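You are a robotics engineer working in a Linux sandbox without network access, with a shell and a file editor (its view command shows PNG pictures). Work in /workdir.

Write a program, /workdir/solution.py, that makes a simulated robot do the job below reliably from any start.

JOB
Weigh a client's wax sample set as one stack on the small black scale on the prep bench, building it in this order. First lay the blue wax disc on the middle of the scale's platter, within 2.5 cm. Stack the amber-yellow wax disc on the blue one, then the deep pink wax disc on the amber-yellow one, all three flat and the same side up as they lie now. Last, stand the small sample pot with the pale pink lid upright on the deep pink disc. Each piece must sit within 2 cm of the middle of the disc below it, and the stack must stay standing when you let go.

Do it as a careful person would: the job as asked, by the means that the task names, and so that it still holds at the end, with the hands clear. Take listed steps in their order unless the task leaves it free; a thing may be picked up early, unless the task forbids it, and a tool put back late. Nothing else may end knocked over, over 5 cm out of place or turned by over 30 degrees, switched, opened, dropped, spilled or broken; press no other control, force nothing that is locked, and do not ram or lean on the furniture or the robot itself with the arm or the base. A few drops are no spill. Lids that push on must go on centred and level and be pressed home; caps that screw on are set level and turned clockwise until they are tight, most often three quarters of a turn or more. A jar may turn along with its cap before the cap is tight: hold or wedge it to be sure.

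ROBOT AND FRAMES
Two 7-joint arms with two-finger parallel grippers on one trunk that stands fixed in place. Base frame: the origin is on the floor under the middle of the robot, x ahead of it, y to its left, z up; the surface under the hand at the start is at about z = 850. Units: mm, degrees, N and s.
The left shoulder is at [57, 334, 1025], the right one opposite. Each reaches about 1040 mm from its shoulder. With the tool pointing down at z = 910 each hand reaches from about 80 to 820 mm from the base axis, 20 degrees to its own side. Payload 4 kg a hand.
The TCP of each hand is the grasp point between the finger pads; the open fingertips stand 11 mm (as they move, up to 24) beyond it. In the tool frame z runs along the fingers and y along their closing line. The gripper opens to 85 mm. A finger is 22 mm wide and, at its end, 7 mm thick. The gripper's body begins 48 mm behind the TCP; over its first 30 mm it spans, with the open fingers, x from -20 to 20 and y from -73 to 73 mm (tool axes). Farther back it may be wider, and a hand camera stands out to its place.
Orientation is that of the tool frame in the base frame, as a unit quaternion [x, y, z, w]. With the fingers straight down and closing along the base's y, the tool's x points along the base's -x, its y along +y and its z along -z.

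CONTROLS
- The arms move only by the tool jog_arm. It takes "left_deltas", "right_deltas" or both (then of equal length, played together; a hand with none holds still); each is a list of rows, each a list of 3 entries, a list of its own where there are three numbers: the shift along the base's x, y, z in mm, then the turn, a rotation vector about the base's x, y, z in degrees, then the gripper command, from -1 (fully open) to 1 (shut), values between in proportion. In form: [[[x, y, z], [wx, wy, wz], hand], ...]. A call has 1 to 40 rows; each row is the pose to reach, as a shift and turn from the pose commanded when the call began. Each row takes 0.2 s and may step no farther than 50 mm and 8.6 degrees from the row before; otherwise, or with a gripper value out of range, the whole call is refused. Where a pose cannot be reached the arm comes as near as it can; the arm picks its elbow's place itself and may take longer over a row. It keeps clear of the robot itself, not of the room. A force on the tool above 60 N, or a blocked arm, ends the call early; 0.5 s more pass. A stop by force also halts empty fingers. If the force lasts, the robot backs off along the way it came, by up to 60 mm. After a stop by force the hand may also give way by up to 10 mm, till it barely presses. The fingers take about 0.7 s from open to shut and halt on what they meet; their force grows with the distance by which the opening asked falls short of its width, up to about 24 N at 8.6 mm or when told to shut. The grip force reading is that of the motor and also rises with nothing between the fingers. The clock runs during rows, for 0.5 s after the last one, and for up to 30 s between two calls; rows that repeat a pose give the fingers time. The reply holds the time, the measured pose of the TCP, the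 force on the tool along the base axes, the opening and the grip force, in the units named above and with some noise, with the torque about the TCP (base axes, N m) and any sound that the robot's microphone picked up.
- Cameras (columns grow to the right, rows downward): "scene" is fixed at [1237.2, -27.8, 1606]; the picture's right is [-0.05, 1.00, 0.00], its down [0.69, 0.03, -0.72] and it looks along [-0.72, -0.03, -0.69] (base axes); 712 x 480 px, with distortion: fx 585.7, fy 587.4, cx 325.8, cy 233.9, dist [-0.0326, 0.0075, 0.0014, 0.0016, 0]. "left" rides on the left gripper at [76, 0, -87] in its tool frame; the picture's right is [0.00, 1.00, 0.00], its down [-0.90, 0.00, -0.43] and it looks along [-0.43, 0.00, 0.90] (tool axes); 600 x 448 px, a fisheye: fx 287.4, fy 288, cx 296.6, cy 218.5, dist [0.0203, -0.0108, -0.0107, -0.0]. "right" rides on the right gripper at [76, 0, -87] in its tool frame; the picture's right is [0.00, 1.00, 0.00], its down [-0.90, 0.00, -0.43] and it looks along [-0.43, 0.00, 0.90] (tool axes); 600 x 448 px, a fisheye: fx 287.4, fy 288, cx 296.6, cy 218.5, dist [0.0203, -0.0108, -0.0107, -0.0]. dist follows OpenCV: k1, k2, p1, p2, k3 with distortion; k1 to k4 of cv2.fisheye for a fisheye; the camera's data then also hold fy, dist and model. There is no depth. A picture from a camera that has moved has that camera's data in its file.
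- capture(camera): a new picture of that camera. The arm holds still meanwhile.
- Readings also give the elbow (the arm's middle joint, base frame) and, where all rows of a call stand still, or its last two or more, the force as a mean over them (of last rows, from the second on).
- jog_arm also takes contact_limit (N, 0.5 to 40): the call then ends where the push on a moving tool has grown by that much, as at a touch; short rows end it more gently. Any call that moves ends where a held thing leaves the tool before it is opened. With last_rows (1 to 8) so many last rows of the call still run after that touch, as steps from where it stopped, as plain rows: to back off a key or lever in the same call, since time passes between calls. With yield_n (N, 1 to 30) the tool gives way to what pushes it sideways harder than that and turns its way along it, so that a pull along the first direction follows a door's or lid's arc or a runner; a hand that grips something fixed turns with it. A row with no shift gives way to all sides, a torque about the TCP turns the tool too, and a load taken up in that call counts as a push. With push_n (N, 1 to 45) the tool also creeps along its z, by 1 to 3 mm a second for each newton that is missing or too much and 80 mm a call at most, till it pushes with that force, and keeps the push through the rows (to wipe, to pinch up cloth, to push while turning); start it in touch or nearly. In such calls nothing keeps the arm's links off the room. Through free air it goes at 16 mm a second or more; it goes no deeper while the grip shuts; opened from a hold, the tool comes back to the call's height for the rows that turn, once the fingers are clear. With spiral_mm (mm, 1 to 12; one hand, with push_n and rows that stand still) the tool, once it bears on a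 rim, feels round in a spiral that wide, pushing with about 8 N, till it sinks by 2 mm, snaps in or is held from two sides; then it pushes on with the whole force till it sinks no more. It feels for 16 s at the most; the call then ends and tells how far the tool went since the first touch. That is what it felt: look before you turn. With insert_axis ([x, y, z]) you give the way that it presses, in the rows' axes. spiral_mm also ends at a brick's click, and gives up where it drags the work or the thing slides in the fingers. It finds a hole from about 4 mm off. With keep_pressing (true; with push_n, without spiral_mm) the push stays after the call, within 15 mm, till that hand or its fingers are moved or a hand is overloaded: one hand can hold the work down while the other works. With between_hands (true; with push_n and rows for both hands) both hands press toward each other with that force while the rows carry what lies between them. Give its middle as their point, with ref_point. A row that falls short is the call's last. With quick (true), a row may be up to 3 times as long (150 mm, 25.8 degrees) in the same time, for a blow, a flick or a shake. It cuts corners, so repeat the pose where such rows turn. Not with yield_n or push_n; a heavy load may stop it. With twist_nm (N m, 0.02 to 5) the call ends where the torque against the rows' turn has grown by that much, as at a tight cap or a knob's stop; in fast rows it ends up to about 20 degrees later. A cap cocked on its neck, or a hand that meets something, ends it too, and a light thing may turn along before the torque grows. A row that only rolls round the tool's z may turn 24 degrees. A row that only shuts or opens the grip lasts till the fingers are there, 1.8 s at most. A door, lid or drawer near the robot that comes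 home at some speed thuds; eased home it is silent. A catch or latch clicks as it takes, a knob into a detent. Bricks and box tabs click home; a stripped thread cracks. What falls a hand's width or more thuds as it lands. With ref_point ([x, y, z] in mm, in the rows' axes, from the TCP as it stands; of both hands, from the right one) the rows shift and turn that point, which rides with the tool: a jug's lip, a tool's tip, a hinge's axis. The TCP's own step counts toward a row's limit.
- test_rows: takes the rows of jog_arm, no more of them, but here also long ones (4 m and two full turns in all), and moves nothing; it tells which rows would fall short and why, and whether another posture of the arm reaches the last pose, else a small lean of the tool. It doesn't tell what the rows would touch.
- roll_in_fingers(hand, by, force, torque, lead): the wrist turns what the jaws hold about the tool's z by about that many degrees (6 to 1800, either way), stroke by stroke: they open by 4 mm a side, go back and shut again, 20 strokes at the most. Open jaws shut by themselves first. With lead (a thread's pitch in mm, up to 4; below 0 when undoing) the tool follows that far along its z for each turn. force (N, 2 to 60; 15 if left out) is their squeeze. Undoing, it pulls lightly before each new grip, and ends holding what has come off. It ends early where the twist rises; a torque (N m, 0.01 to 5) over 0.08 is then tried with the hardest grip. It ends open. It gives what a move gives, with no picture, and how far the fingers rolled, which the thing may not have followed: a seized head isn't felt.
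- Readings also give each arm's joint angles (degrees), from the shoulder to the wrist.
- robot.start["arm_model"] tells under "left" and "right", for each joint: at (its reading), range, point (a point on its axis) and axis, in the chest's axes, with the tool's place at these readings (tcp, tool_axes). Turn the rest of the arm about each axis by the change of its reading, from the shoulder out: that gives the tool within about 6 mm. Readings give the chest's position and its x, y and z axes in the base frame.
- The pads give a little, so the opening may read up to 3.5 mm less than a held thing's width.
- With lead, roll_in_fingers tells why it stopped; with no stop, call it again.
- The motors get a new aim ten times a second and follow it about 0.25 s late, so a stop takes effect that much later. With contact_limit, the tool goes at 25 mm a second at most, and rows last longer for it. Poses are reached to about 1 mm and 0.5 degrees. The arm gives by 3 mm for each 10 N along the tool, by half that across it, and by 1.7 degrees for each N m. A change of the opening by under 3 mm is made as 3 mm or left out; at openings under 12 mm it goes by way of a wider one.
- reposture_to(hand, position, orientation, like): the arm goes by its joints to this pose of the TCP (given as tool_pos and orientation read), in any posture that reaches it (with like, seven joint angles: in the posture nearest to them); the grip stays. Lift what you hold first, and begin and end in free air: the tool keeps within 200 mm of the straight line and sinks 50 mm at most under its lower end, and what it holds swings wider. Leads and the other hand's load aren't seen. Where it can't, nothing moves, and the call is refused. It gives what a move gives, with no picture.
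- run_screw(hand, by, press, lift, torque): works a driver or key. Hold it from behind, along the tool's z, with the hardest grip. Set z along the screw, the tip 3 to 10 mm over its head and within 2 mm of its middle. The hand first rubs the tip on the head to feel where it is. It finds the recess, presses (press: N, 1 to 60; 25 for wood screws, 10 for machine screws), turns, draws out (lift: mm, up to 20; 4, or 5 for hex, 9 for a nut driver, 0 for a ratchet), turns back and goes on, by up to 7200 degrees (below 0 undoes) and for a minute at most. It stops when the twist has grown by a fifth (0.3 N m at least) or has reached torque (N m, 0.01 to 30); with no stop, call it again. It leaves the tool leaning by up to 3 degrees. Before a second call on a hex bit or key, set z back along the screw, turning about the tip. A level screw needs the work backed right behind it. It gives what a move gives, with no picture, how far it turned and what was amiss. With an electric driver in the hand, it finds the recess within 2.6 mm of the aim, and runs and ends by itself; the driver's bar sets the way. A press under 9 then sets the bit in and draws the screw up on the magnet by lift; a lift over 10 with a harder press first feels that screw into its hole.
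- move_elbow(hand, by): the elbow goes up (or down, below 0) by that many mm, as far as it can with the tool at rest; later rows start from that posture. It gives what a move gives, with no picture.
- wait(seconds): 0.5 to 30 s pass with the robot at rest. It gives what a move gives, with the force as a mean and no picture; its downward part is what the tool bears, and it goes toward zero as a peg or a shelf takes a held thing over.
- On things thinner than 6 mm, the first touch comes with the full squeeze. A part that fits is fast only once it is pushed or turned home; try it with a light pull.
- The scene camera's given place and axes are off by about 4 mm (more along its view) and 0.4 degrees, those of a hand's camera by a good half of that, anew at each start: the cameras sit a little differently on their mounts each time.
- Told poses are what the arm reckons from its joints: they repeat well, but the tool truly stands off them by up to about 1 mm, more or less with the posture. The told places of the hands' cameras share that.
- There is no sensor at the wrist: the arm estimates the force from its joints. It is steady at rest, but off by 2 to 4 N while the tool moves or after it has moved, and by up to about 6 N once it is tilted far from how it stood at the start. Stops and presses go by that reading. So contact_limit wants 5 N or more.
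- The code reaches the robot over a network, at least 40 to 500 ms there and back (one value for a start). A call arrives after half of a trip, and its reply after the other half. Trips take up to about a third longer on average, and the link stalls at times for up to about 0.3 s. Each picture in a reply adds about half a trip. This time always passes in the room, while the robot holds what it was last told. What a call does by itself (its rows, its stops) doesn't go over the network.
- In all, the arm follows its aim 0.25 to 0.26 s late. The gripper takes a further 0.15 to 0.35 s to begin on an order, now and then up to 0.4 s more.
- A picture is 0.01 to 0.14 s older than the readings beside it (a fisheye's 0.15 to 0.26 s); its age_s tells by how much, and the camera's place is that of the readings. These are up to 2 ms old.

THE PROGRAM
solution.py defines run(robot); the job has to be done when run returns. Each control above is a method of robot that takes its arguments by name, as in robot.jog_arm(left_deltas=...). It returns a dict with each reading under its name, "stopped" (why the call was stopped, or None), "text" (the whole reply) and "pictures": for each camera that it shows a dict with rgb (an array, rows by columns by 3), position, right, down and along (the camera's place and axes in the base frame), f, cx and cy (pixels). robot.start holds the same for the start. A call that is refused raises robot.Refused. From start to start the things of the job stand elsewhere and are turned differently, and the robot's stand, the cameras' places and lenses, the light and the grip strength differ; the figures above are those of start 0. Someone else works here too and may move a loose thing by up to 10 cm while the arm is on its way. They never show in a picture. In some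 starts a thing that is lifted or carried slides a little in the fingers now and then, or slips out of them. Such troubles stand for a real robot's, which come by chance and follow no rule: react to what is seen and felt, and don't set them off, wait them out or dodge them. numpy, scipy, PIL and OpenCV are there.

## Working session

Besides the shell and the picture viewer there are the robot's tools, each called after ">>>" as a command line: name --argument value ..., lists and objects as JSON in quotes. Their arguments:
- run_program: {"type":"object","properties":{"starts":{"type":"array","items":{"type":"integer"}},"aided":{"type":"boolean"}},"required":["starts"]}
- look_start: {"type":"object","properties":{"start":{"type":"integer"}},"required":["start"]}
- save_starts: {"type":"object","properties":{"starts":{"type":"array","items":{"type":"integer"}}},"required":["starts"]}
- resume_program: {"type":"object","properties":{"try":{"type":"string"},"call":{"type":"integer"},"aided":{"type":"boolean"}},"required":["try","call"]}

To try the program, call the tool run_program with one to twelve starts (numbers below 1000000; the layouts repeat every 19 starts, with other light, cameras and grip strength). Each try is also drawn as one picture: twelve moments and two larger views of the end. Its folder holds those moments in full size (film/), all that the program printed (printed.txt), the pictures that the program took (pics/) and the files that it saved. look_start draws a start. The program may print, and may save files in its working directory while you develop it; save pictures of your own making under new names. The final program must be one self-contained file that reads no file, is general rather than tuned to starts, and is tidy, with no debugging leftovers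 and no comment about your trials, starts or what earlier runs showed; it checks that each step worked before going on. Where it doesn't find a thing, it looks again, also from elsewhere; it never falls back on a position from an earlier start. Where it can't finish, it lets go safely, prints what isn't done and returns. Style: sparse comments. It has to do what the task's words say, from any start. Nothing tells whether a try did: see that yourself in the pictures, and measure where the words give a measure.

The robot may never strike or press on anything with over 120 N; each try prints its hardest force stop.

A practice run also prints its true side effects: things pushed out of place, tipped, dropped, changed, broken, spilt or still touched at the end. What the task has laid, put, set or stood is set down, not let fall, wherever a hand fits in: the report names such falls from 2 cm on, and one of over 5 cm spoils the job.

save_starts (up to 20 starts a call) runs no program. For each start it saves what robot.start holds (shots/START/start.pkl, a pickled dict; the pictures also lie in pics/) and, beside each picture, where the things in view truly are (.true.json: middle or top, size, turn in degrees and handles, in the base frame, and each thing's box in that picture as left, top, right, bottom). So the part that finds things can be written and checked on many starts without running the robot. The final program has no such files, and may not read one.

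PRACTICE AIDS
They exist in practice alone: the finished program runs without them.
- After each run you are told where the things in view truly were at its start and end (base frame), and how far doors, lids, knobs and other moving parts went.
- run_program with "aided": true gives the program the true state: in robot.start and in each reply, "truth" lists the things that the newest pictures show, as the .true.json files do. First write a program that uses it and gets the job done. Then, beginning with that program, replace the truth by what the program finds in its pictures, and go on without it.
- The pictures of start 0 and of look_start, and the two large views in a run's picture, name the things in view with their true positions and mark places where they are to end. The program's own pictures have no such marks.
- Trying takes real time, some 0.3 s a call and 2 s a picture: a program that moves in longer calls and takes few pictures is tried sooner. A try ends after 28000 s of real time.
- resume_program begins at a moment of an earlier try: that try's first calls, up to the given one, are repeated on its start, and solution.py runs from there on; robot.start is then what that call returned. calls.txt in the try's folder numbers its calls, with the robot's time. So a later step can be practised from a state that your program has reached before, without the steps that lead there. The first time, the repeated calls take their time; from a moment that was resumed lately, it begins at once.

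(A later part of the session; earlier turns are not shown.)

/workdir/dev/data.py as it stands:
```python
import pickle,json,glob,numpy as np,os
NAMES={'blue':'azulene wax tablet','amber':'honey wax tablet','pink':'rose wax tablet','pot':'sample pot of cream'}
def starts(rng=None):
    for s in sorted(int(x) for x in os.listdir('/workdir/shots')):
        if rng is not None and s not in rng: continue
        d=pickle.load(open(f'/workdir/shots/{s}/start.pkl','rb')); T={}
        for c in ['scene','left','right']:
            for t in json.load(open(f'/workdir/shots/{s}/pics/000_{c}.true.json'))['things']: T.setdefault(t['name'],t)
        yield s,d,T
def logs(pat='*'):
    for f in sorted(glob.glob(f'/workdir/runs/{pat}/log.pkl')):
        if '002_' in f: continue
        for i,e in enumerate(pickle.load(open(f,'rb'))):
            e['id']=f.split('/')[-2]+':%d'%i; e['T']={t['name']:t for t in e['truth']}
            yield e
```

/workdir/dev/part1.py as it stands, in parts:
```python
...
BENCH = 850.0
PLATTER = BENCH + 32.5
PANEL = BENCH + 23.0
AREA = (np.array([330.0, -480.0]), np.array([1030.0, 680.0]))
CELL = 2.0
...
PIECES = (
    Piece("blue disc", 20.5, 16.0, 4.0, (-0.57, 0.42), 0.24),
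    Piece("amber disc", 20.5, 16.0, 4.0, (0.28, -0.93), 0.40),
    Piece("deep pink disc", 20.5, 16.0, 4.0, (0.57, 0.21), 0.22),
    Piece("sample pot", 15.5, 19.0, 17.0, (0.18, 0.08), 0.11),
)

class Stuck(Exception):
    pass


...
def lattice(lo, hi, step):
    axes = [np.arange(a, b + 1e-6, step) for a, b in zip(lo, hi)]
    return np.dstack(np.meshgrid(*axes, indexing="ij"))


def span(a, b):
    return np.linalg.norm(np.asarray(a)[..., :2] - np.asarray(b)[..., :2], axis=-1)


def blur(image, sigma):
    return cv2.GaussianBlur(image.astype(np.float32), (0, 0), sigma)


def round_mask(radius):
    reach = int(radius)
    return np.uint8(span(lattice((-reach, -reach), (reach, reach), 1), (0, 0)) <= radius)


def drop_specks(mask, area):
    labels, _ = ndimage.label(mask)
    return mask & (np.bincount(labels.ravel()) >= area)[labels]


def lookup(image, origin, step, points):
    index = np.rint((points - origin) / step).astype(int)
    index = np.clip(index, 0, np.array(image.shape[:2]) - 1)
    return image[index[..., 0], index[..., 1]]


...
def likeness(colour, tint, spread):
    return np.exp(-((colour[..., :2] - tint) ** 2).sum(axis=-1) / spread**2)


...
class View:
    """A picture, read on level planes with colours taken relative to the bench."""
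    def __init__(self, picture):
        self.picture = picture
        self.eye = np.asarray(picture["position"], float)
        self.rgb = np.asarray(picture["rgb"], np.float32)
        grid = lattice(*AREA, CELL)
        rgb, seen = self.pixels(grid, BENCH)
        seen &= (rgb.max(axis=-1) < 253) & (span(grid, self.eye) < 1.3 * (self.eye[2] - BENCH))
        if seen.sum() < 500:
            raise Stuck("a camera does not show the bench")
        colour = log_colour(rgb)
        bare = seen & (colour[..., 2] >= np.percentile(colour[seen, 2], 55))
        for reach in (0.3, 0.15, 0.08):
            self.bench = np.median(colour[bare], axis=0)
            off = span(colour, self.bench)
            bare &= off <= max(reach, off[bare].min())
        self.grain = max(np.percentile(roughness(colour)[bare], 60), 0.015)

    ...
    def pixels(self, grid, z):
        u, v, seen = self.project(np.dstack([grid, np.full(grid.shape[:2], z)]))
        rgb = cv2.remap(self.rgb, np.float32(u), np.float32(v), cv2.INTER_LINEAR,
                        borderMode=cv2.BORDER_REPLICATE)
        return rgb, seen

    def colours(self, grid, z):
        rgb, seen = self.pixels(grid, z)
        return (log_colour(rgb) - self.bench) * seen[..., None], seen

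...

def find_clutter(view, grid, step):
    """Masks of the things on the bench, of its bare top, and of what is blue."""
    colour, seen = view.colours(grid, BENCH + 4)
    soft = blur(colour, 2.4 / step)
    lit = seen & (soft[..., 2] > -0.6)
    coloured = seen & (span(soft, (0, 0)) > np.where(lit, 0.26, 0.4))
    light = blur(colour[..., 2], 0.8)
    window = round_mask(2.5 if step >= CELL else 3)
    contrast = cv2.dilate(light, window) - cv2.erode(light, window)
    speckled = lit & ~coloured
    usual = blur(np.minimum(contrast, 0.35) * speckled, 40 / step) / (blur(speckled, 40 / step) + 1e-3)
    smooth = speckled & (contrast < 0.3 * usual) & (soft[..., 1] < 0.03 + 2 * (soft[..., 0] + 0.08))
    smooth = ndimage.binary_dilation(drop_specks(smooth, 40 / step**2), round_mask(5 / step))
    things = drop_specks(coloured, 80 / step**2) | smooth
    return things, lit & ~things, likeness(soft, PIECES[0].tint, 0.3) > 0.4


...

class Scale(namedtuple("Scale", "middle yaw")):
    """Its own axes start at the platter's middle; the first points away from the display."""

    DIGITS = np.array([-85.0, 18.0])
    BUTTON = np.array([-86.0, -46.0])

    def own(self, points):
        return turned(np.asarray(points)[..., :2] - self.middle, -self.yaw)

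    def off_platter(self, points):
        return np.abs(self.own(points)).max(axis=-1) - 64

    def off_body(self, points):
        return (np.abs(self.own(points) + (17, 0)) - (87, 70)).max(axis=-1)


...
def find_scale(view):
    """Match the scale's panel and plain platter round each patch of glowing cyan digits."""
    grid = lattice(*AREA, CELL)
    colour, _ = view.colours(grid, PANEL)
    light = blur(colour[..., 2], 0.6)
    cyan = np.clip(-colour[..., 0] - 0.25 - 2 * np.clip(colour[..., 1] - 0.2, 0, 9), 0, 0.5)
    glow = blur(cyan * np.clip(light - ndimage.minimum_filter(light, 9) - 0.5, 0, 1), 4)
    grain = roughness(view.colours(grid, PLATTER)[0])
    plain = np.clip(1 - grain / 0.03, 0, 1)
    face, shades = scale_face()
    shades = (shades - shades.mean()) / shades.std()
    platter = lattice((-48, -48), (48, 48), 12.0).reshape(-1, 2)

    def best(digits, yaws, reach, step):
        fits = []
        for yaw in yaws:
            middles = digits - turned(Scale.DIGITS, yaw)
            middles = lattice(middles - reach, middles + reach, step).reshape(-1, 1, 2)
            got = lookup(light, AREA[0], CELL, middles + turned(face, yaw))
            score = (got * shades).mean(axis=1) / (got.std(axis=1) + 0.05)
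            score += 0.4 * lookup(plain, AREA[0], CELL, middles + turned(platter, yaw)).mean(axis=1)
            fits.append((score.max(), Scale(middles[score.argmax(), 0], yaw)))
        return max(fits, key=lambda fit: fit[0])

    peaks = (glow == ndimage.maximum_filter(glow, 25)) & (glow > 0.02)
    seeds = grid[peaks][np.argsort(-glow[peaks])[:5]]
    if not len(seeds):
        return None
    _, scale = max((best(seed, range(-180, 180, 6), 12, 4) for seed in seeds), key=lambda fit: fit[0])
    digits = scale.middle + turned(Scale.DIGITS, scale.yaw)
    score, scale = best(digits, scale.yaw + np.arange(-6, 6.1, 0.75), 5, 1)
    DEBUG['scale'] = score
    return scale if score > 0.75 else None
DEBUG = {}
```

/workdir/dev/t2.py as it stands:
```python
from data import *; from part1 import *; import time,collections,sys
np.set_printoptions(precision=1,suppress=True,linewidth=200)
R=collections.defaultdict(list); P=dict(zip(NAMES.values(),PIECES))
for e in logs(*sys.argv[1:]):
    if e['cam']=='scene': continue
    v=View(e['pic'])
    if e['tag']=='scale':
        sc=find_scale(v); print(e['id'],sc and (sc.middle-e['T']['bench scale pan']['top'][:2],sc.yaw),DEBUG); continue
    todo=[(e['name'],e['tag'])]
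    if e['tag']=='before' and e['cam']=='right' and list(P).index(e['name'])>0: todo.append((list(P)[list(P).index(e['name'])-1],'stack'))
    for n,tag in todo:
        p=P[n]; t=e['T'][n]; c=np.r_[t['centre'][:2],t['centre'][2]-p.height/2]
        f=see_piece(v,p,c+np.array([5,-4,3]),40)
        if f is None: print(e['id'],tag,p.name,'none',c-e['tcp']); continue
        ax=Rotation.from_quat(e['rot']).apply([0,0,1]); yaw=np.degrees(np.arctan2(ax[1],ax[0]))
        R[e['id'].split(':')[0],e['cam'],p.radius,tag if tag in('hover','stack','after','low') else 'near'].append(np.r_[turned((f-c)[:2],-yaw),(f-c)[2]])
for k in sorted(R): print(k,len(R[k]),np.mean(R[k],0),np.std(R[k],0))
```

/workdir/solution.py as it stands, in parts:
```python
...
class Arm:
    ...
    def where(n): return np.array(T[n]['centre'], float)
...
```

View /workdir/start0/pics/000_scene.png

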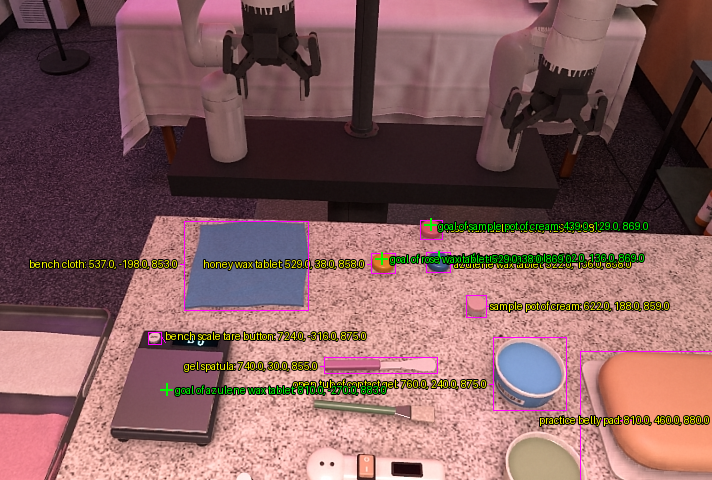

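View /workdir/dev/a.png

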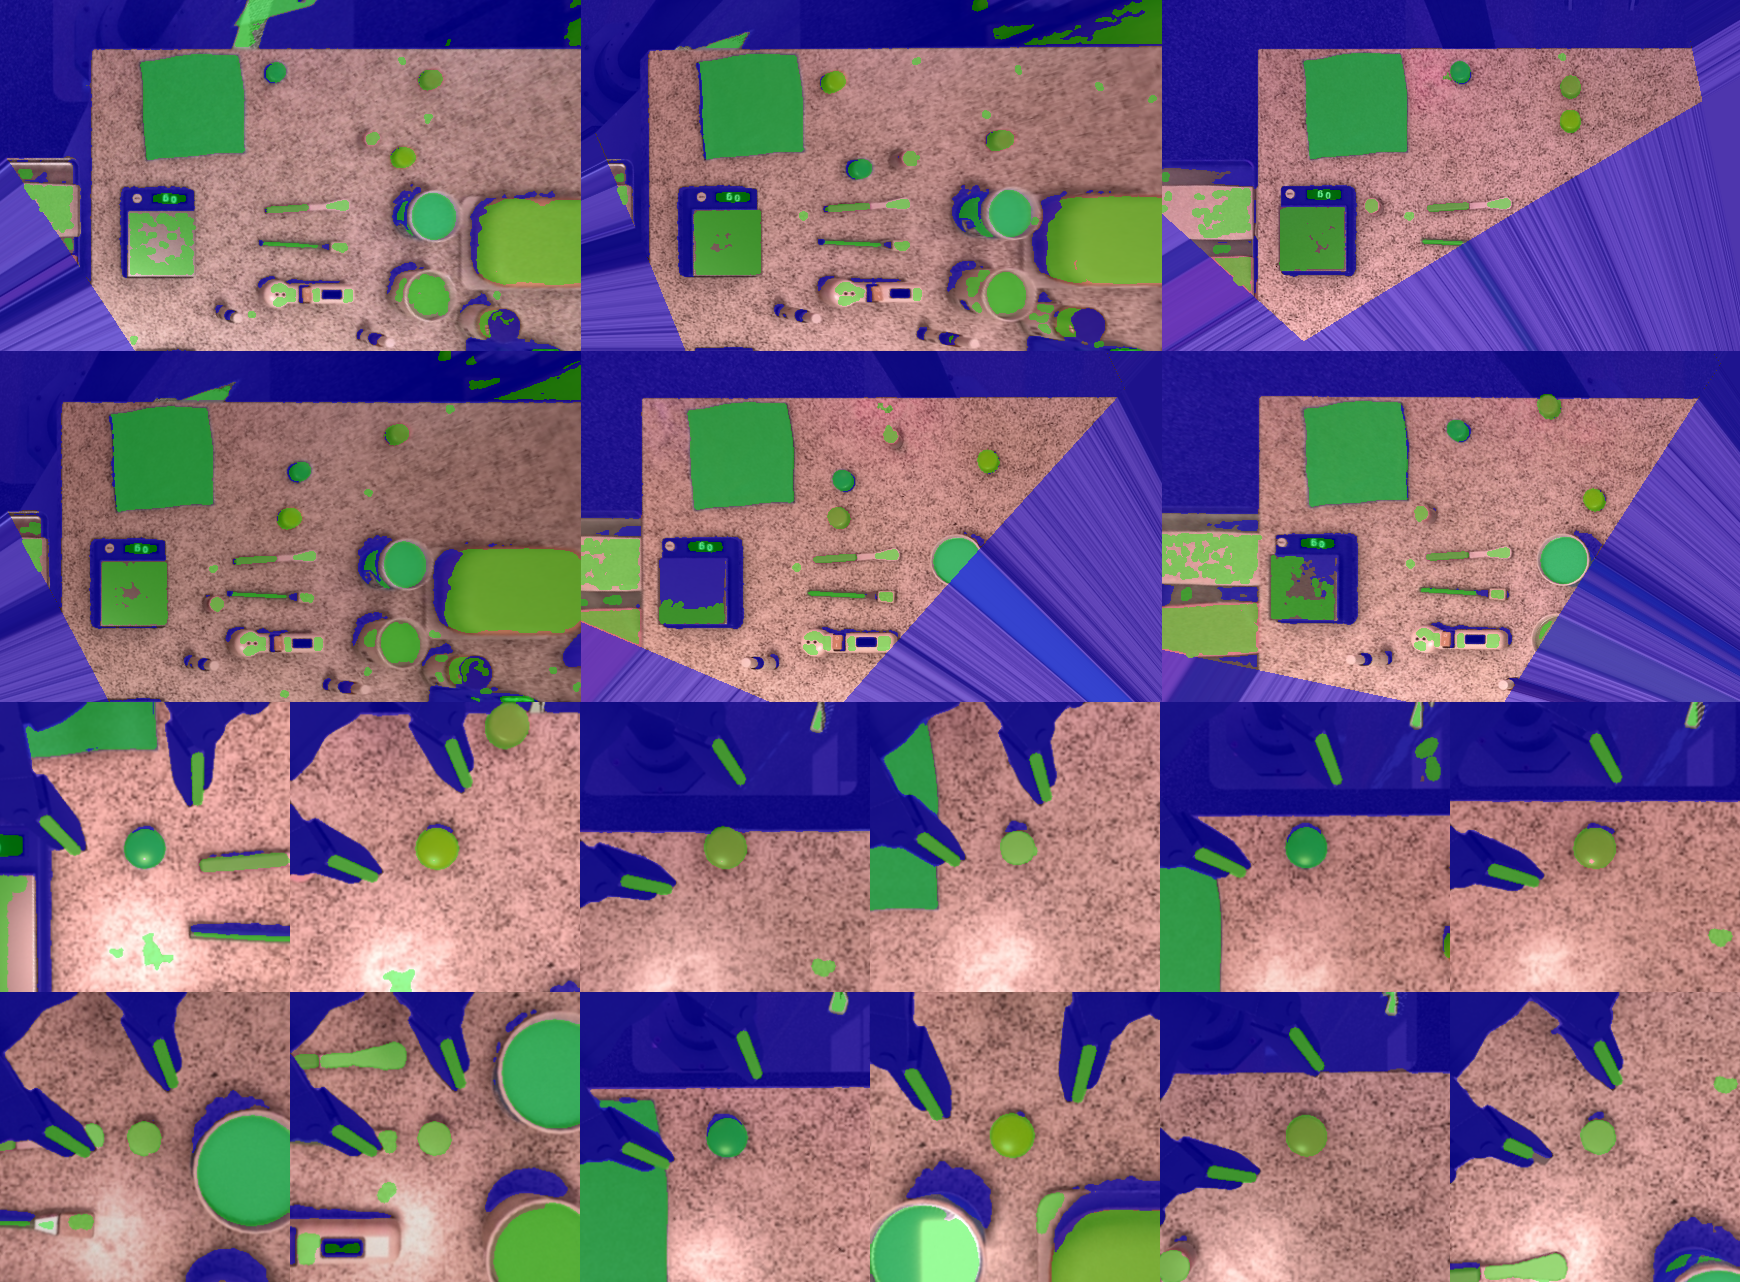

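```bash
cd /workdir/dev && cat summ.py; python3 -c "
from data import *
np.set_printoptions(precision=0,suppress=True,linewidth=220)
for s,d,T in starts(range(19)):
    print(s,'pan',np.array(T['bench scale pan']['top'][:2]),*[k+str(np.array(T[n]['centre'][:2])) for k,n in NAMES.items()], '|', *[k[:8]+str(np.array(t.get('centre',t.get('top'))[:2])) for k,t in T.items() if k not in NAMES.values() and 'pan' not in k])
"; cat ../runs/006_start1/trace.txt | head -60
```

```text
import pickle,json,numpy as np,cv2,sys
ims=[]
S=[int(a) for a in sys.argv[1:]] or range(19)
for s in S:
    d=pickle.load(open(f'shots/{s}/start.pkl','rb'))
    T={}
    for c in ['scene','left','right']:
        for t in json.load(open(f'shots/{s}/pics/000_{c}.true.json'))['things']: T.setdefault(t['name'],t)
    def g(n):
        t=T.get(n)
        if not t: return None
        return [int(v) for v in t.get('centre',t.get('top'))]
    print(s,'pan',g('bench scale pan'),T.get('bench scale pan',{}).get('yaw'),'B',g('azulene wax tablet'),'Y',g('honey wax tablet'),'R',g('rose wax tablet'),'P',g('sample pot of cream'),'cloth',g('bench cloth'))
    print('    L',d['left_tool_pos'],'R',d['right_tool_pos'],'cam',d['pictures']['scene']['position'],d['pictures']['scene']['f'],d['pictures']['scene']['rgb'].shape,[T[n]['size'] for n in ['azulene wax tablet','honey wax tablet','rose wax tablet','sample pot of cream','bench scale pan'] if n in T])
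    ims.append(cv2.resize(d['pictures']['scene']['rgb'][:,:,::-1],(712,480)))
for k in range(0,len(ims),6):
    a=ims[k:k+6]
    while len(a)<6:a.append(np.zeros_like(ims[0]))
    cv2.imwrite(f'dev/m{k//6}.png',np.vstack([np.hstack(a[0:2]),np.hstack(a[2:4]),np.hstack(a[4:6])]))
0 pan [ 810. -270.] blue[522. 136.] amber[529.  38.] pink[439. 129.] pot[622. 188.] | bench cl[ 537. -198.] open tub[760. 240.] prep ben[617. 322.] bench sc[ 724. -316.] practice[810. 460.] gel spat[740.  30.]
1 pan [ 810. -220.] blue[728. -58.] amber[556. 159.] pink[437. 228.] pot[571.  32.] | bench cl[ 537. -148.] gel spat[740.  80.] open tub[760. 290.] bench sc[ 724. -266.] clay bru[815.  70.]
2 pan [ 810. -170.] blue[471.  64.] amber[640. 317.] pink[485. 372.] pot[606. 246.] | bench cl[537. -98.] bench sc[ 724. -216.] bench sc[ 793. -170.] gel spat[740. 130.] bench sc[ 812. -170.] open tub[760. 340.] prep ben[617. -39.]
3 pan [ 810. -220.] blue[521.  75.] amber[619. 242.] pink[459. 137.] pot[607.  73.] | bench cl[ 537. -148.] bench sc[ 724. -266.] gel spat[740.  80.] prep ben[617. -89.] bench sc[ 793. -220.] bench sc[ 812. -220.]
4 pan [ 810. -220.] blue[615.  83.] amber[454. 241.] pink[585. 305.] pot[686. 128.] | bench cl[ 537. -148.] bench sc[ 724. -266.] gel spat[740.  80.] prep ben[617. -89.] open tub[760. 290.] bench sc[ 793. -220.] bench sc[ 812. -220.] clay bru[815.  70.]
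5 pan [ 810. -220.] blue[666.  62.] amber[492.  12.] pink[610. 338.] pot[648. 144.] | bench cl[ 537. -148.] open tub[760. 290.] prep ben[617. 372.] gel spat[740.  80.]
6 pan [ 810. -270.] blue[666. 191.] amber[458.  49.] pink[649.  26.] pot[547.  89.] | bench cl[ 537. -198.] bench sc[ 724. -316.] gel spat[740.  30.] prep ben[ 617. -139.] bench sc[ 793. -270.] bench sc[ 812. -270.]
7 pan [ 810. -170.] blue[493. 108.] amber[629. 380.] pink[444. 290.] pot[662.  46.] | bench cl[537. -98.] bench sc[ 724. -216.] gel spat[740. 130.] bench sc[ 793. -170.] bench sc[ 812. -170.] prep ben[617. -39.]
8 pan [ 810. -170.] blue[610. 310.] amber[589. 384.] pink[496. 179.] pot[502. 106.] | bench cl[537. -98.] open tub[760. 340.]
9 pan [ 810. -270.] blue[ 740. -109.] amber[531.  67.] pink[565. 171.] pot[ 669. -133.] | bench cl[ 537. -198.] bench sc[ 724. -316.] bench sc[ 793. -270.] bench sc[ 812. -270.] open tub[760. 240.] prep ben[ 617. -139.] gel spat[740.  30.]
10 pan [ 810. -270.] blue[613.  37.] amber[633. 212.] pink[602. 354.] pot[453.  88.] | bench cl[ 537. -198.] open tub[760. 240.] prep ben[617. 322.] gel spat[740.  30.] bench sc[ 724. -316.] practice[810. 460.]
11 pan [ 810. -220.] blue[547. 235.] amber[674. -23.] pink[514. 139.] pot[641. 208.] | bench cl[ 537. -148.] bench sc[ 724. -266.] gel spat[740.  80.] open tub[760. 290.]
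12 pan [ 860. -170.] blue[718. 315.] amber[598. 242.] pink[518. 251.] pot[785. 253.] | bench cl[587. -98.] bench sc[ 774. -216.] open tub[810. 340.] prep ben[667. -39.] prep ben[667. 422.] bench sc[ 843. -170.] gel spat[790. 130.]
13 pan [ 810. -220.] blue[589.  55.] amber[552. 340.] pink[663.  45.] pot[509. 154.] | bench cl[ 537. -148.] bench sc[ 724. -266.] gel spat[740.  80.] bench sc[ 793. -220.] bench sc[ 812. -220.] prep ben[617. -89.]
14 pan [ 810. -170.] blue[474. 112.] amber[571. 331.] pink[503. 332.] pot[744. -60.] | bench cl[537. -98.] open tub[760. 340.] bench sc[ 724. -216.] prep ben[617. 422.] prep ben[617. -39.] bench sc[ 793. -170.] gel spat[740. 130.] practice[810. 560.] bench sc[ 812. -170.]
15 pan [ 810. -170.] blue[713. 254.] amber[453.  47.] pink[534. 236.] pot[679. -10.] | bench cl[537. -98.] bench sc[ 724. -216.] bench sc[ 793. -170.] bench sc[ 812. -170.]
16 pan [ 810. -170.] blue[521. 143.] amber[658. 227.] pink[608. 410.] pot[853. -36.] | bench cl[537. -98.] bench sc[ 724. -216.] bench sc[ 793. -170.] bench sc[ 812. -170.] prep ben[617. -39.] gel spat[740. 130.]
17 pan [ 810. -220.] blue[565. 127.] amber[659. 106.] pink[490. 325.] pot[832. -50.] | bench cl[ 537. -148.] bench sc[ 724. -266.] gel spat[740.  80.] open tub[760. 290.]
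18 pan [ 860. -220.] blue[518. 204.] amber[703.  10.] pink[513. 458.] pot[688. 233.] | bench cl[ 587. -148.] open tub[810. 290.] prep ben[667. 372.] bench sc[ 774. -266.] prep ben[667. -89.] practice[860. 510.] gel spat[790.  80.]
left 4.0 None [ 330.5  558.7 1150. ] 85.2 0.1 [0.9, -0.4, -0.1] [-92.4, 38.8, -107.1, 80.1, 39.2, 108.5, 175.3] []
left 7.9 None [ 329.9  560.4 1149.2] 85.2 0.0 [-0.7, -1.6, -0.4] [-53.3, 6.2, -14.4, 81.2, 1.4, 92.9, 39.2] []
right 11.4 None [ 438.  -140.8 1132.7] 85.2 0.1 [0.3, -0.2, -0.6] [68.7, 22.0, 66.1, 74.6, -20.1, 95.8, -6.5] []
right 14.7 None [ 749.8 -228.4 1013.5] 85.2 0.1 [-2.3, 0.2, -1.4] [34.0, 41.0, 50.6, 72.9, -45.6, 52.8, 29.6] []
    find azulene wax tablet [728.0, -58.0, 858.0] 0 
right 16.5 None [696.4 -72.2 985.4] 55.2 0.0 [-0.5, 0.1, -0.4] [47.9, 40.5, 48.1, 78.4, -45.8, 47.3, 31.8] []
    hover azulene wax tablet [728.0, -58.0, 858.0] 0 [  31.6   14.2 -127.4]
right 18.5 None [723.4 -59.8 909. ] 55.2 0.1 [-1.1, 0.7, 0.1] [43.5, 47.8, 41.6, 77.6, -50.8, 40.2, 35.4] []
    low azulene wax tablet [728.0, -58.0, 858.0] 0 [  4.6   1.8 -51. ]
right 20.4 None [723.  -60.4 877.6] 55.2 0.1 [-0.6, 0.5, 0.5] [43.1, 49.9, 40.2, 79.5, -54.5, 36.9, 38.9] []
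right 23.5 None [723.8 -59.7 872.1] 55.2 0.3 [-2.3, -0.2, 4.8] [42.7, 50.3, 39.4, 79.8, -55.0, 35.9, 39.5] []
touch 22.1
right 24.3 None [723.5 -59.6 872.1] 55.2 0.0 [0.5, 0.0, 1.8] [42.8, 50.3, 39.5, 79.7, -54.8, 36.1, 39.3] []
    at azulene wax tablet [728.0, -58.0, 858.0] 0 [  4.5   1.6 -14.1]
right 26.1 None [722.5 -57.5 874.6] 40.3 24.6 [-1.1, -0.3, 3.3] [43.1, 50.1, 39.6, 79.8, -54.7, 36.1, 39.1] []
right 27.4 None [723.2 -59.2 899.3] 40.3 25.1 [0.9, 0.0, -0.4] [43.7, 48.5, 41.4, 78.2, -52.0, 39.2, 36.4] []
    lifted azulene wax tablet [728.0, -57.0, 883.0] 0 [  4.8   2.2 -16.3]
right 28.6 None [699.9 -90.  905.7] 40.3 24.7 [-0.2, 0.4, -0.4] [51.1, 47.5, 49.9, 84.5, -49.3, 37.4, 21.1] []
right 29.5 None [ 709.9 -105.2  920.5] 40.3 24.2 [-2.6, -0.8, -2.1] [49.2, 46.8, 50.7, 82.9, -49.6, 39.7, 23.1] []
right 30.8 None [ 754.2 -182.8  918.9] 40.3 25.1 [-0.4, 1.2, -0.4] [37.1, 47.9, 47.2, 78.6, -52.6, 42.0, 32.1] []
    before azulene wax tablet [760.0, -182.0, 903.0] 0 [  5.8   0.8 -15.9]
right 32.5 None [ 804.3 -221.3  916.9] 40.3 24.8 [0.0, 0.8, -0.5] [28.7, 52.6, 45.6, 67.5, -52.4, 47.0, 31.8] []
    over azulene wax tablet [809.0, -221.0, 901.0] 0 [  4.7   0.3 -15.9]
right 36.9 None [ 804.3 -221.1  905. ] 40.3 24.8 [-2.8, 0.3, 2.4] [28.6, 53.2, 44.7, 68.6, -53.0, 45.1, 32.7] []
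    down azulene wax tablet [809.0, -221.0, 889.0] 0 [  4.7   0.1 -16. ]
right 39.2 None [ 804.  -221.3  905.7] 55.2 0.1 [-2.2, 0.4, -1.6] [28.6, 53.1, 44.7, 68.5, -52.9, 45.3, 32.7] []
right 40.4 None [ 803.4 -220.2  932.7] 55.2 0.1 [-1.1, 1.3, -1.8] [28.8, 51.5, 45.9, 66.6, -50.8, 48.3, 30.3] []
right 41.3 None [ 774.4 -225.5  978.9] 55.2 0.1 [-2.0, -0.5, -0.7] [31.1, 45.2, 47.5, 70.4, -47.3, 50.5, 29.8] []
    after azulene wax tablet [809.0, -221.0, 891.0] 0 [ 34.6   4.5 -87.9]
    find honey wax tablet [556.0, 159.0, 858.0] 0 
right 42.2 None [ 774.8 -226.3 1000.2] 55.2 0.0 [-1.0, 1.7, -1.8] [31.5, 44.8, 49.7, 67.8, -47.0, 54.0, 28.6] []
right 45.4 None [531.3 134.6 986.5] 55.2 0.0 [-0.1, -0.6, 0.1] [69.5, 35.7, 42.4, 84.0, -40.0, 42.3, 29.6] []
    hover honey wax tablet [556.0, 159.0, 858.0] 0 [  24.7   24.4 -128.5]
right 46.8 None [552.3 156.  908. ] 55.2 0.0 [-2.3, 0.3, -0.5] [65.2, 43.8, 36.9, 83.6, -47.3, 35.1, 35.2] []
    low honey wax tablet [495.0, 170.0, 858.0] 0 [-57.3  14.  -50. ]
    find honey wax tablet [474.0, 174.0, 858.0] 0 
right 48.3 None [ 552.4  156.1 1000.6] 55.2 0.0 [-1.2, -0.7, -1.6] [67.3, 38.7, 42.3, 75.7, -39.2, 47.3, 26.5] []
right 50.2 None [452.7 146.2 985.2] 55.2 0.0 [-1.8, 0.0, -1.4] [77.6, 30.1, 42.0, 92.9, -37.8, 38.4, 30.6] []
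    hover honey wax tablet [466.0, 175.0, 858.0] 0 [  13.3   28.8 -127.2]
    find honey wax tablet [466.0, 175.0, 858.0] 0 
right 51.1 None [444.3 147.7 986. ] 55.2 0.1 [0.0, 0.2, -2.3] [78.4, 29.2, 41.6, 94.2, -37.7, 37.2, 31.0] []
    hover honey wax tablet [466.0, 175.0, 858.0] 0 [  21.7   27.3 -128. ]
right 53.1 None [462.2 171.8 909.6] 55.2 0.1 [-0.6, -0.2, -2.2] [72.3, 37.6, 33.9, 94.2, -46.5, 29.2, 38.3] []
    low honey wax tablet [466.0, 175.0, 858.0] 0 [  3.8   3.2 -51.6]
right 55.0 None [463.  170.4 877.5] 55.2 0.1 [-0.4, 1.3, 0.2] [69.3, 39.7, 29.1, 96.0, -49.6, 24.4, 42.2] []
right 58.4 stopped in row 13 (right hand): the force on the tool changed by as much as was asked; the commanded pose now lies on the row's line, as far along as the tool got [463.2 171.3 872. ] 55.2 0.5 [0.0, -0.3, -0.8] [68.8, 40.1, 28.3, 96.1, -50.0, 23.6, 42.6] []
touch 22.0
right 59.1 None [462.5 170.5 875.4] 55.2 0.1 [0.0, 0.7, -1.9] [68.9, 39.7, 28.5, 96.2, -49.7, 23.8, 42.4] []
    at honey wax tablet [466.0, 175.0, 858.0] 0 [  3.5   4.5 -17.4]
right 60.6 None [462.6 170.5 875.3] 40.0 24.4 [0.0, 0.7, -1.9] [68.9, 39.8, 28.5, 96.2, -49.7, 23.8, 42.4] []
right 61.7 None [462.9 170.1 903. ] 40.0 24.9 [-1.8, 1.5, -1.1] [71.0, 37.7, 32.0, 94.7, -46.2, 27.9, 38.6] []
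    lifted honey wax tablet [467.0, 175.0, 886.0] 0 [  4.1   4.9 -17. ]
right 65.4 None [700.  -89.7 904.3] 40.0 24.7 [-1.9, 0.2, -1.1] [49.9, 46.8, 47.7, 84.6, -48.1, 36.4, 21.0] []
right 66.3 None [ 710.7 -105.7  938.9] 40.0 24.9 [-1.8, -0.7, 0.3] [49.4, 45.3, 51.0, 81.7, -46.5, 41.1, 20.2] []
right 67.8 None [ 752.  -182.9  933.5] 40.0 24.9 [-1.3, 0.3, -0.4] [37.0, 46.1, 46.0, 78.0, -48.3, 42.1, 28.7] []
    before honey wax tablet [758.0, -182.0, 916.0] 0 [  6.    0.9 -17.5]
right 69.5 None [ 803.6 -222.1  933.6] 40.0 24.8 [-1.6, 0.3, -1.9] [28.7, 51.4, 45.6, 66.4, -50.0, 48.3, 29.6] []
    over honey wax tablet [809.0, -222.0, 916.0] 0 [  5.4   0.1 -17.6]
right 74.3 stopped in row 20 (right hand): the force on the tool changed by as much as was asked; the commanded pose now lies on the row's line, as far along as the tool got [ 802.4 -221.8  922.2] 40.0 24.4 [-1.7, 0.9, 2.0] [28.6, 51.7, 44.7, 67.8, -50.6, 46.4, 30.6] []
    down honey wax tablet [808.0, -221.0, 905.0] 0 [  5.6   0.8 -17.2]
```

```bash
cd /workdir/dev && python3 -c "
from data import *
np.set_printoptions(precision=1,suppress=True,linewidth=220)
C=[];O=[];P=[]
for s,d,T in starts():
    if s==0:
        for side in ('left','right'):
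            for k,v in d['arm_model'][side].items(): print(side,k,np.array(v).tolist())
        print([k for k in d])
        for k,t in T.items(): print(k,t)
    C.append(d['pictures']['scene']['position']);O.append(np.abs(d['left_orientation']+d['right_orientation']));P.append(d['left_tool_pos']+d['right_tool_pos']+[d['left_joint angles'][6],d['right_joint angles'][6]])
print(np.min(C,0),np.max(C,0));print(np.min(O,0),np.max(O,0));print(np.min(P,0),np.max(P,0))
"; python3 t2.py; nproc
```

```text
left at [-34.86, 25.48, -65.03, 83.78, 22.96, 85.2, 150.24]
left range [[-175.0, 175.0], [-126.0, 126.0], [-175.0, 175.0], [2.0, 145.0], [-175.0, 175.0], [-117.0, 117.0], [-175.0, 175.0]]
left point [[60.0, 330.0, -128.4], [56.9, 334.4, 0.0], [127.5, 391.4, 189.9], [199.1, 437.9, 382.3], [376.5, 329.3, 367.6], [467.9, 276.6, 358.8], [467.8, 276.1, 191.3]]
left axis [[0.0, 0.0, -1.0], [-0.5716, 0.8205, 0.0], [0.353, 0.2459, 0.9027], [0.4302, 0.8142, -0.39], [0.8642, -0.4963, -0.0828], [0.4979, 0.8672, -0.0014], [0.0001, -0.0016, -1.0]]
left slides [False, False, False, False, False, False, False]
left tcp [467.9, 275.9, 49.3]
left tool_axes [[-1.0, 0.0017, -0.0001], [0.0017, 1.0, -0.0016], [0.0001, -0.0016, -1.0]]
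right at [4.19, 16.37, -30.53, 73.11, 8.22, 92.73, 146.71]
right range [[-175.0, 175.0], [-126.0, 126.0], [-175.0, 175.0], [2.0, 145.0], [-175.0, 175.0], [-117.0, 117.0], [-175.0, 175.0]]
right point [[60.0, -330.0, -128.4], [60.4, -335.4, 0.0], [120.0, -337.4, 201.9], [175.6, -327.8, 404.6], [346.1, -208.2, 415.2], [434.4, -149.9, 420.1], [434.1, -149.9, 252.7]]
right axis [[0.0, 0.0, 1.0], [-0.0731, 0.9973, 0.0], [-0.281, -0.0206, -0.9595], [-0.5491, 0.8234, 0.1431], [-0.8348, -0.5486, -0.0465], [-0.5492, 0.8357, 0.0004], [0.0012, 0.0004, 1.0]]
right slides [False, False, False, False, False, False, False]
right tcp [434.0, -149.9, 110.6]
right tool_axes [[-1.0, -0.0005, 0.0012], [-0.0005, 1.0, -0.0004], [-0.0012, -0.0004, -1.0]]
['stopped', 'text', 'time_s', 'left_tool_pos', 'left_orientation', 'left_ft_force', 'left_moment', 'left_opening', 'left_grip_force', 'left_joint angles', 'left_elbow', 'right_tool_pos', 'right_orientation', 'right_ft_force', 'right_moment', 'right_opening', 'right_grip_force', 'right_joint angles', 'right_elbow', 'chest position', 'chest axes', 'pictures', 'arm_model']
azulene wax tablet {'name': 'azulene wax tablet', 'centre': [522.0, 136.0, 858.0], 'size': [41.0, 41.0, 16.0], 'yaw': -109.0, 'tilt': 0, 'foot_top_z': [850.0, 866.0], 'box': [426, 252, 450, 272]}
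bench scale pan {'name': 'bench scale pan', 'top': [810.0, -270.0, 883.0], 'size': [124.0, 120.0], 'yaw': -90.0}
honey wax tablet {'name': 'honey wax tablet', 'centre': [529.0, 38.0, 858.0], 'size': [41.0, 41.0, 16.0], 'yaw': -104.0, 'tilt': 0, 'foot_top_z': [850.0, 866.0], 'box': [371, 253, 395, 273]}
rose wax tablet {'name': 'rose wax tablet', 'centre': [439.0, 129.0, 858.0], 'size': [41.0, 41.0, 16.0], 'yaw': -6.0, 'tilt': 0, 'foot_top_z': [850.0, 866.0], 'box': [420, 220, 442, 239]}
sample pot of cream {'name': 'sample pot of cream', 'centre': [622.0, 188.0, 859.0], 'size': [31.0, 31.0, 19.0], 'yaw': -109.0, 'tilt': 0, 'foot_top_z': [850.0, 869.0], 'box': [466, 295, 486, 317]}
bench cloth {'name': 'bench cloth', 'centre': [537.0, -198.0, 853.0], 'corners': [[434.0, -108.0, 853.0], [449.0, -305.0, 853.0], [647.0, -291.0, 853.0], [632.0, -94.0, 854.0]], 'top_z': 855.0, 'own_corners': [[647.0, -291.0, 853.0], [632.0, -94.0, 854.0], [434.0, -108.0, 853.0], [449.0, -305.0, 853.0]], 'lies_open': 1.0, 'box': [184, 221, 308, 310]}
open tub of contact gel {'name': 'open tub of contact gel', 'centre': [760.0, 240.0, 875.0], 'size': [96.0, 94.0, 50.0], 'yaw': -90.0, 'tilt': 0, 'foot_top_z': [850.0, 900.0], 'box': [493, 337, 566, 410]}
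prep bench second-row stack top drawer {'name': 'prep bench second-row stack top drawer', 'centre': [617.0, 322.0, 698.0], 'handles': [[418.0, 322.0, 743.0]], 'moves': 'slides', 'axis': [-1.0, 0.0, 0.0], 'now': -0.0, 'shut_open': [0.0, 343.0]}
bench scale tare button {'name': 'bench scale tare button', 'centre': [724.0, -316.0, 875.0], 'handles': [[724.0, -316.0, 878.0]], 'moves': 'slides', 'axis': [0.0, 0.0, -1.0], 'now': -0.0, 'shut_open': [0.0, 3.0], 'box': [148, 332, 161, 344]}
practice belly pad {'name': 'practice belly pad', 'centre': [810.0, 460.0, 880.0], 'size': [256.0, 186.0, 60.0], 'yaw': -90.0, 'tilt': 0, 'foot_top_z': [850.0, 910.0], 'box': [580, 351, 716, 488]}
gel spatula {'name': 'gel spatula', 'centre': [740.0, 30.0, 855.0], 'size': [170.0, 27.0, 11.0], 'yaw': 94.0, 'tilt': 0, 'foot_top_z': [850.0, 861.0], 'box': [324, 357, 437, 373]}
[ 685.8 -760.3 1429.5] [1525.   793.7 1921.4]
[0. 1. 0. 0. 0. 1. 0. 0.] [0. 1. 0. 0. 0. 1. 0. 0.]
[ 281.8  104.1 1050.8  363.3 -283.2 1027.3 -164.4  134.5] [ 502.5  596.5 1153.5  472.5  -12.2 1149.6  170.7  150.2]
006_start1:0 (array([0.2, 1.1]), np.float64(0.75)) {'scale': np.float64(1.1761764605933955)}
006_start1:13 low amber disc none [-57.3  14.  -58. ]
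006_start12:0 (array([-1.8,  3.1]), np.float64(0.75)) {'scale': np.float64(1.121968245453996)}
006_start2:0 (array([0., 0.]), np.float64(0.0)) {'scale': np.float64(1.0924273679442063)}
('006_start1', 'right', 15.5, 'after') 1 [2.  0.8 2.2] [0. 0. 0.]
('006_start1', 'right', 15.5, 'hover') 1 [ 1.3  1.6 -2.3] [0. 0. 0.]
('006_start1', 'right', 15.5, 'low') 1 [ 2.7 -0.3 -2.4] [0. 0. 0.]
('006_start1', 'right', 15.5, 'near') 5 [ 1.3  0.1 -2.5] [0.4 0.3 0.6]
('006_start1', 'right', 20.5, 'after') 3 [ 0.5  0.5 -0.6] [0.9 0.9 0.6]
('006_start1', 'right', 20.5, 'hover') 5 [ 1.1 -0.1 -1.7] [0.8 0.5 2.3]
('006_start1', 'right', 20.5, 'low') 3 [ 1.2  0.5 -0.3] [0.2 0.6 0.8]
('006_start1', 'right', 20.5, 'near') 15 [ 1.2  0.3 -0.5] [0.4 0.4 0.6]
('006_start1', 'right', 20.5, 'stack') 3 [ 2.5 -0.9 -1.2] [1.7 2.1 4.5]
('006_start12', 'left', 15.5, 'after') 1 [-1.5  0.2 -0.5] [0. 0. 0.]
('006_start12', 'left', 15.5, 'hover') 2 [ 0.1 -1.  -2.2] [0.1 0.1 2.8]
('006_start12', 'left', 15.5, 'low') 2 [-8.8  6.5  0.9] [8.1 8.8 2.3]
('006_start12', 'left', 15.5, 'near') 5 [ 0.1 -0.9 -0.9] [0.2 0.5 1.4]
('006_start12', 'left', 20.5, 'after') 1 [ 0.5 -0.1 -1.4] [0. 0. 0.]
('006_start12', 'left', 20.5, 'hover') 1 [ 0.5 -1.1 -1.5] [0. 0. 0.]
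('006_start12', 'left', 20.5, 'low') 1 [ 0.2 -1.1 -0.1] [0. 0. 0.]
('006_start12', 'left', 20.5, 'near') 5 [ 0.2 -0.7  0.9] [0.3 0.1 0.8]
('006_start12', 'right', 15.5, 'after') 1 [-0.3  1.  -0.9] [0. 0. 0.]
('006_start12', 'right', 15.5, 'hover') 1 [0.5 1.1 1.2] [0. 0. 0.]
('006_start12', 'right', 15.5, 'low') 1 [0.5 1.9 1. ] [0. 0. 0.]
('006_start12', 'right', 15.5, 'near') 5 [-0.4  1.2 -1.6] [0.3 0.5 0.5]
('006_start12', 'right', 20.5, 'after') 3 [-1.1  1.9  0. ] [0.6 0.1 1.1]
('006_start12', 'right', 20.5, 'hover') 3 [ 0.8 -0.6 -0.4] [0.4 0.9 0.8]
('006_start12', 'right', 20.5, 'low') 3 [ 0.3  1.  -0.6] [0.7 0.7 1.2]
('006_start12', 'right', 20.5, 'near') 15 [-0.1  1.   1. ] [0.3 0.4 0.7]
('006_start12', 'right', 20.5, 'stack') 3 [ 0.7 -1.   0.3] [2.2 2.4 5.1]
('006_start2', 'left', 20.5, 'after') 1 [-1.5 -2.8  6.4] [0. 0. 0.]
('006_start2', 'left', 20.5, 'hover') 2 [-2.  -2.2  5.4] [0.1 0.3 0.4]
('006_start2', 'left', 20.5, 'low') 2 [-4.3 -8.9  8. ] [1.3 6.5 2.6]
('006_start2', 'left', 20.5, 'near') 5 [-2.7 -2.1  6.8] [0.3 0.4 0.3]
('006_start2', 'right', 15.5, 'after') 1 [ 2.3  3.2 -4.2] [0. 0. 0.]
('006_start2', 'right', 15.5, 'hover') 1 [ 1.6  2.7 -5.3] [0. 0. 0.]
('006_start2', 'right', 15.5, 'low') 1 [ 1.1  1.6 -5.8] [0. 0. 0.]
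('006_start2', 'right', 15.5, 'near') 5 [ 1.4  1.4 -5.5] [0.4 0.4 0.8]
('006_start2', 'right', 20.5, 'after') 3 [ 1.4  2.4 -3.9] [0.4 0.3 0.5]
('006_start2', 'right', 20.5, 'hover') 3 [ 1.2  1.7 -3.9] [0.5 0.5 1.5]
('006_start2', 'right', 20.5, 'low') 3 [ 1.2  1.2 -4.9] [0.1 0.1 0.6]
('006_start2', 'right', 20.5, 'near') 15 [ 1.2  1.3 -4. ] [0.5 0.4 0.6]
('006_start2', 'right', 20.5, 'stack') 3 [ 2.7  0.1 -4.4] [1.3 0.7 2.4]
2
```

```bash
cd /workdir/dev && cp part1.py part1_old.py && python3 - <<'EOF'
import re
s=open('part1.py').read()
s=s.replace("    DEBUG['scale'] = score\n","").replace("DEBUG = {}","").rstrip()+"\n"
s=s.replace('''class Stuck(Exception):
    pass
''','''class Setback(Exception):
    """A step went wrong and can be tried again."""


class Stuck(Exception):
    """The job cannot go on."""
''')
s=s.replace('''def span(a, b):''','''GRID = lattice(*AREA, CELL)


def span(a, b):''')
s=s.replace('''def drop_specks(''','''def swell(image, distance):
    return cv2.dilate(np.float32(image), round_mask(distance / CELL))


def drop_specks(''')
s=s.replace('''def lookup(image, origin, step, points):
    index = np.rint((points - origin) / step).astype(int)
''','''def lookup(image, points):
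    index = np.rint((points[..., :2] - AREA[0]) / CELL).astype(int)
''')
s=s.replace("lookup(light, AREA[0], CELL, ","lookup(light, ").replace("lookup(plain, AREA[0], CELL, ","lookup(plain, ")
s=s.replace('''        grid = lattice(*AREA, CELL)
        rgb, seen = self.pixels(grid, BENCH)
        seen &= (rgb.max(axis=-1) < 253) & (span(grid, self.eye)''','''        rgb, seen = self.pixels(GRID, BENCH)
        seen &= (rgb.max(axis=-1) < 253) & (span(GRID, self.eye)''')
s=s.replace('''    grid = lattice(*AREA, CELL)
    colour, _ = view.colours(grid, PANEL)''','''    colour, _ = view.colours(GRID, PANEL)''').replace("view.colours(grid, PLATTER)","view.colours(GRID, PLATTER)").replace("seeds = grid[peaks]","seeds = GRID[peaks]")
a=s.index("def find_clutter"); b=s.index("class Scale")
s=s[:a]+'''def find_clutter(view):
    """Masks of the things on the bench, of its bare top, and of what is blue."""
    colour, seen = view.colours(GRID, BENCH + 4)
    glare = swell(view.pixels(GRID, BENCH + 4)[0].min(axis=-1) > 235, 6) > 0
    soft = blur(colour, 1.2)
    lit = seen & (soft[..., 2] > -0.6)
    coloured = seen & (span(soft, (0, 0)) > np.where(lit, 0.26, 0.4))
    # The bench is speckled, so what is smooth lies on it.
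    light = blur(colour[..., 2], 0.8)
    contrast = swell(light, 5) + swell(-light, 5)
    pale = lit & ~coloured & ~glare
    usual = blur(np.minimum(contrast, 0.35) * pale, 20) / (blur(pale, 20) + 1e-3)
    smooth = pale & (contrast < 0.3 * usual) & (soft[..., 1] < 2 * soft[..., 0] + 0.19)
    things = drop_specks(coloured, 20) | (swell(drop_specks(smooth, 10), 5) > 0)
    bare = ~drop_specks(things | ~lit, 60)
    return things, bare, likeness(soft, PIECES[0].tint, 0.3) > 0.4


def wide_parts(mask, radius):
    return swell(ndimage.distance_transform_edt(mask) * CELL > radius, radius + 2) > 0


'''+s[b:]
open('part1.py','w').write(s)
EOF
cat > t3.py <<'EOF'
from data import *; from part1 import *
o=[]
def paint(im,m):
    im[m[0]]=im[m[0]]*0.6+(0,100,0); k=~m[0]&~m[1]; im[k]=im[k]*0.5+(0,0,120); w=wide_parts(m[0],28); im[w]=im[w]*.5+(130,130,0); return im
for s,d,T in starts([2,17,32,14,5,45]):
    v=View(d['pictures']['scene']); o.append(paint(v.pixels(GRID,854)[0],find_clutter(v)))
a=np.vstack([np.hstack(o[:3]),np.hstack(o[3:])])
o=[]
for e in logs():
    if e['tag']=='hover':
        v=View(e['pic']); c=np.array(e['T'][e['name']]['centre'][:2]); im=paint(v.pixels(GRID,854)[0],find_clutter(v))
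        o.append(cv2.resize(lookup(im,lattice(c-170,c+170,2)),(290,290)))
o=[o[i] for i in (0,1,4,5,7,9,10,11,13,15,17,18)]
b=np.vstack([np.hstack(o[:6]),np.hstack(o[6:])])
cv2.imwrite('a.png',np.clip(np.vstack([a[:,:1740],b]),0,255).astype(np.uint8)[:,:,::-1])
EOF
time python3 t3.py
```

```text
real	0m4.435s
user	0m4.243s
sys	0m0.493s
```

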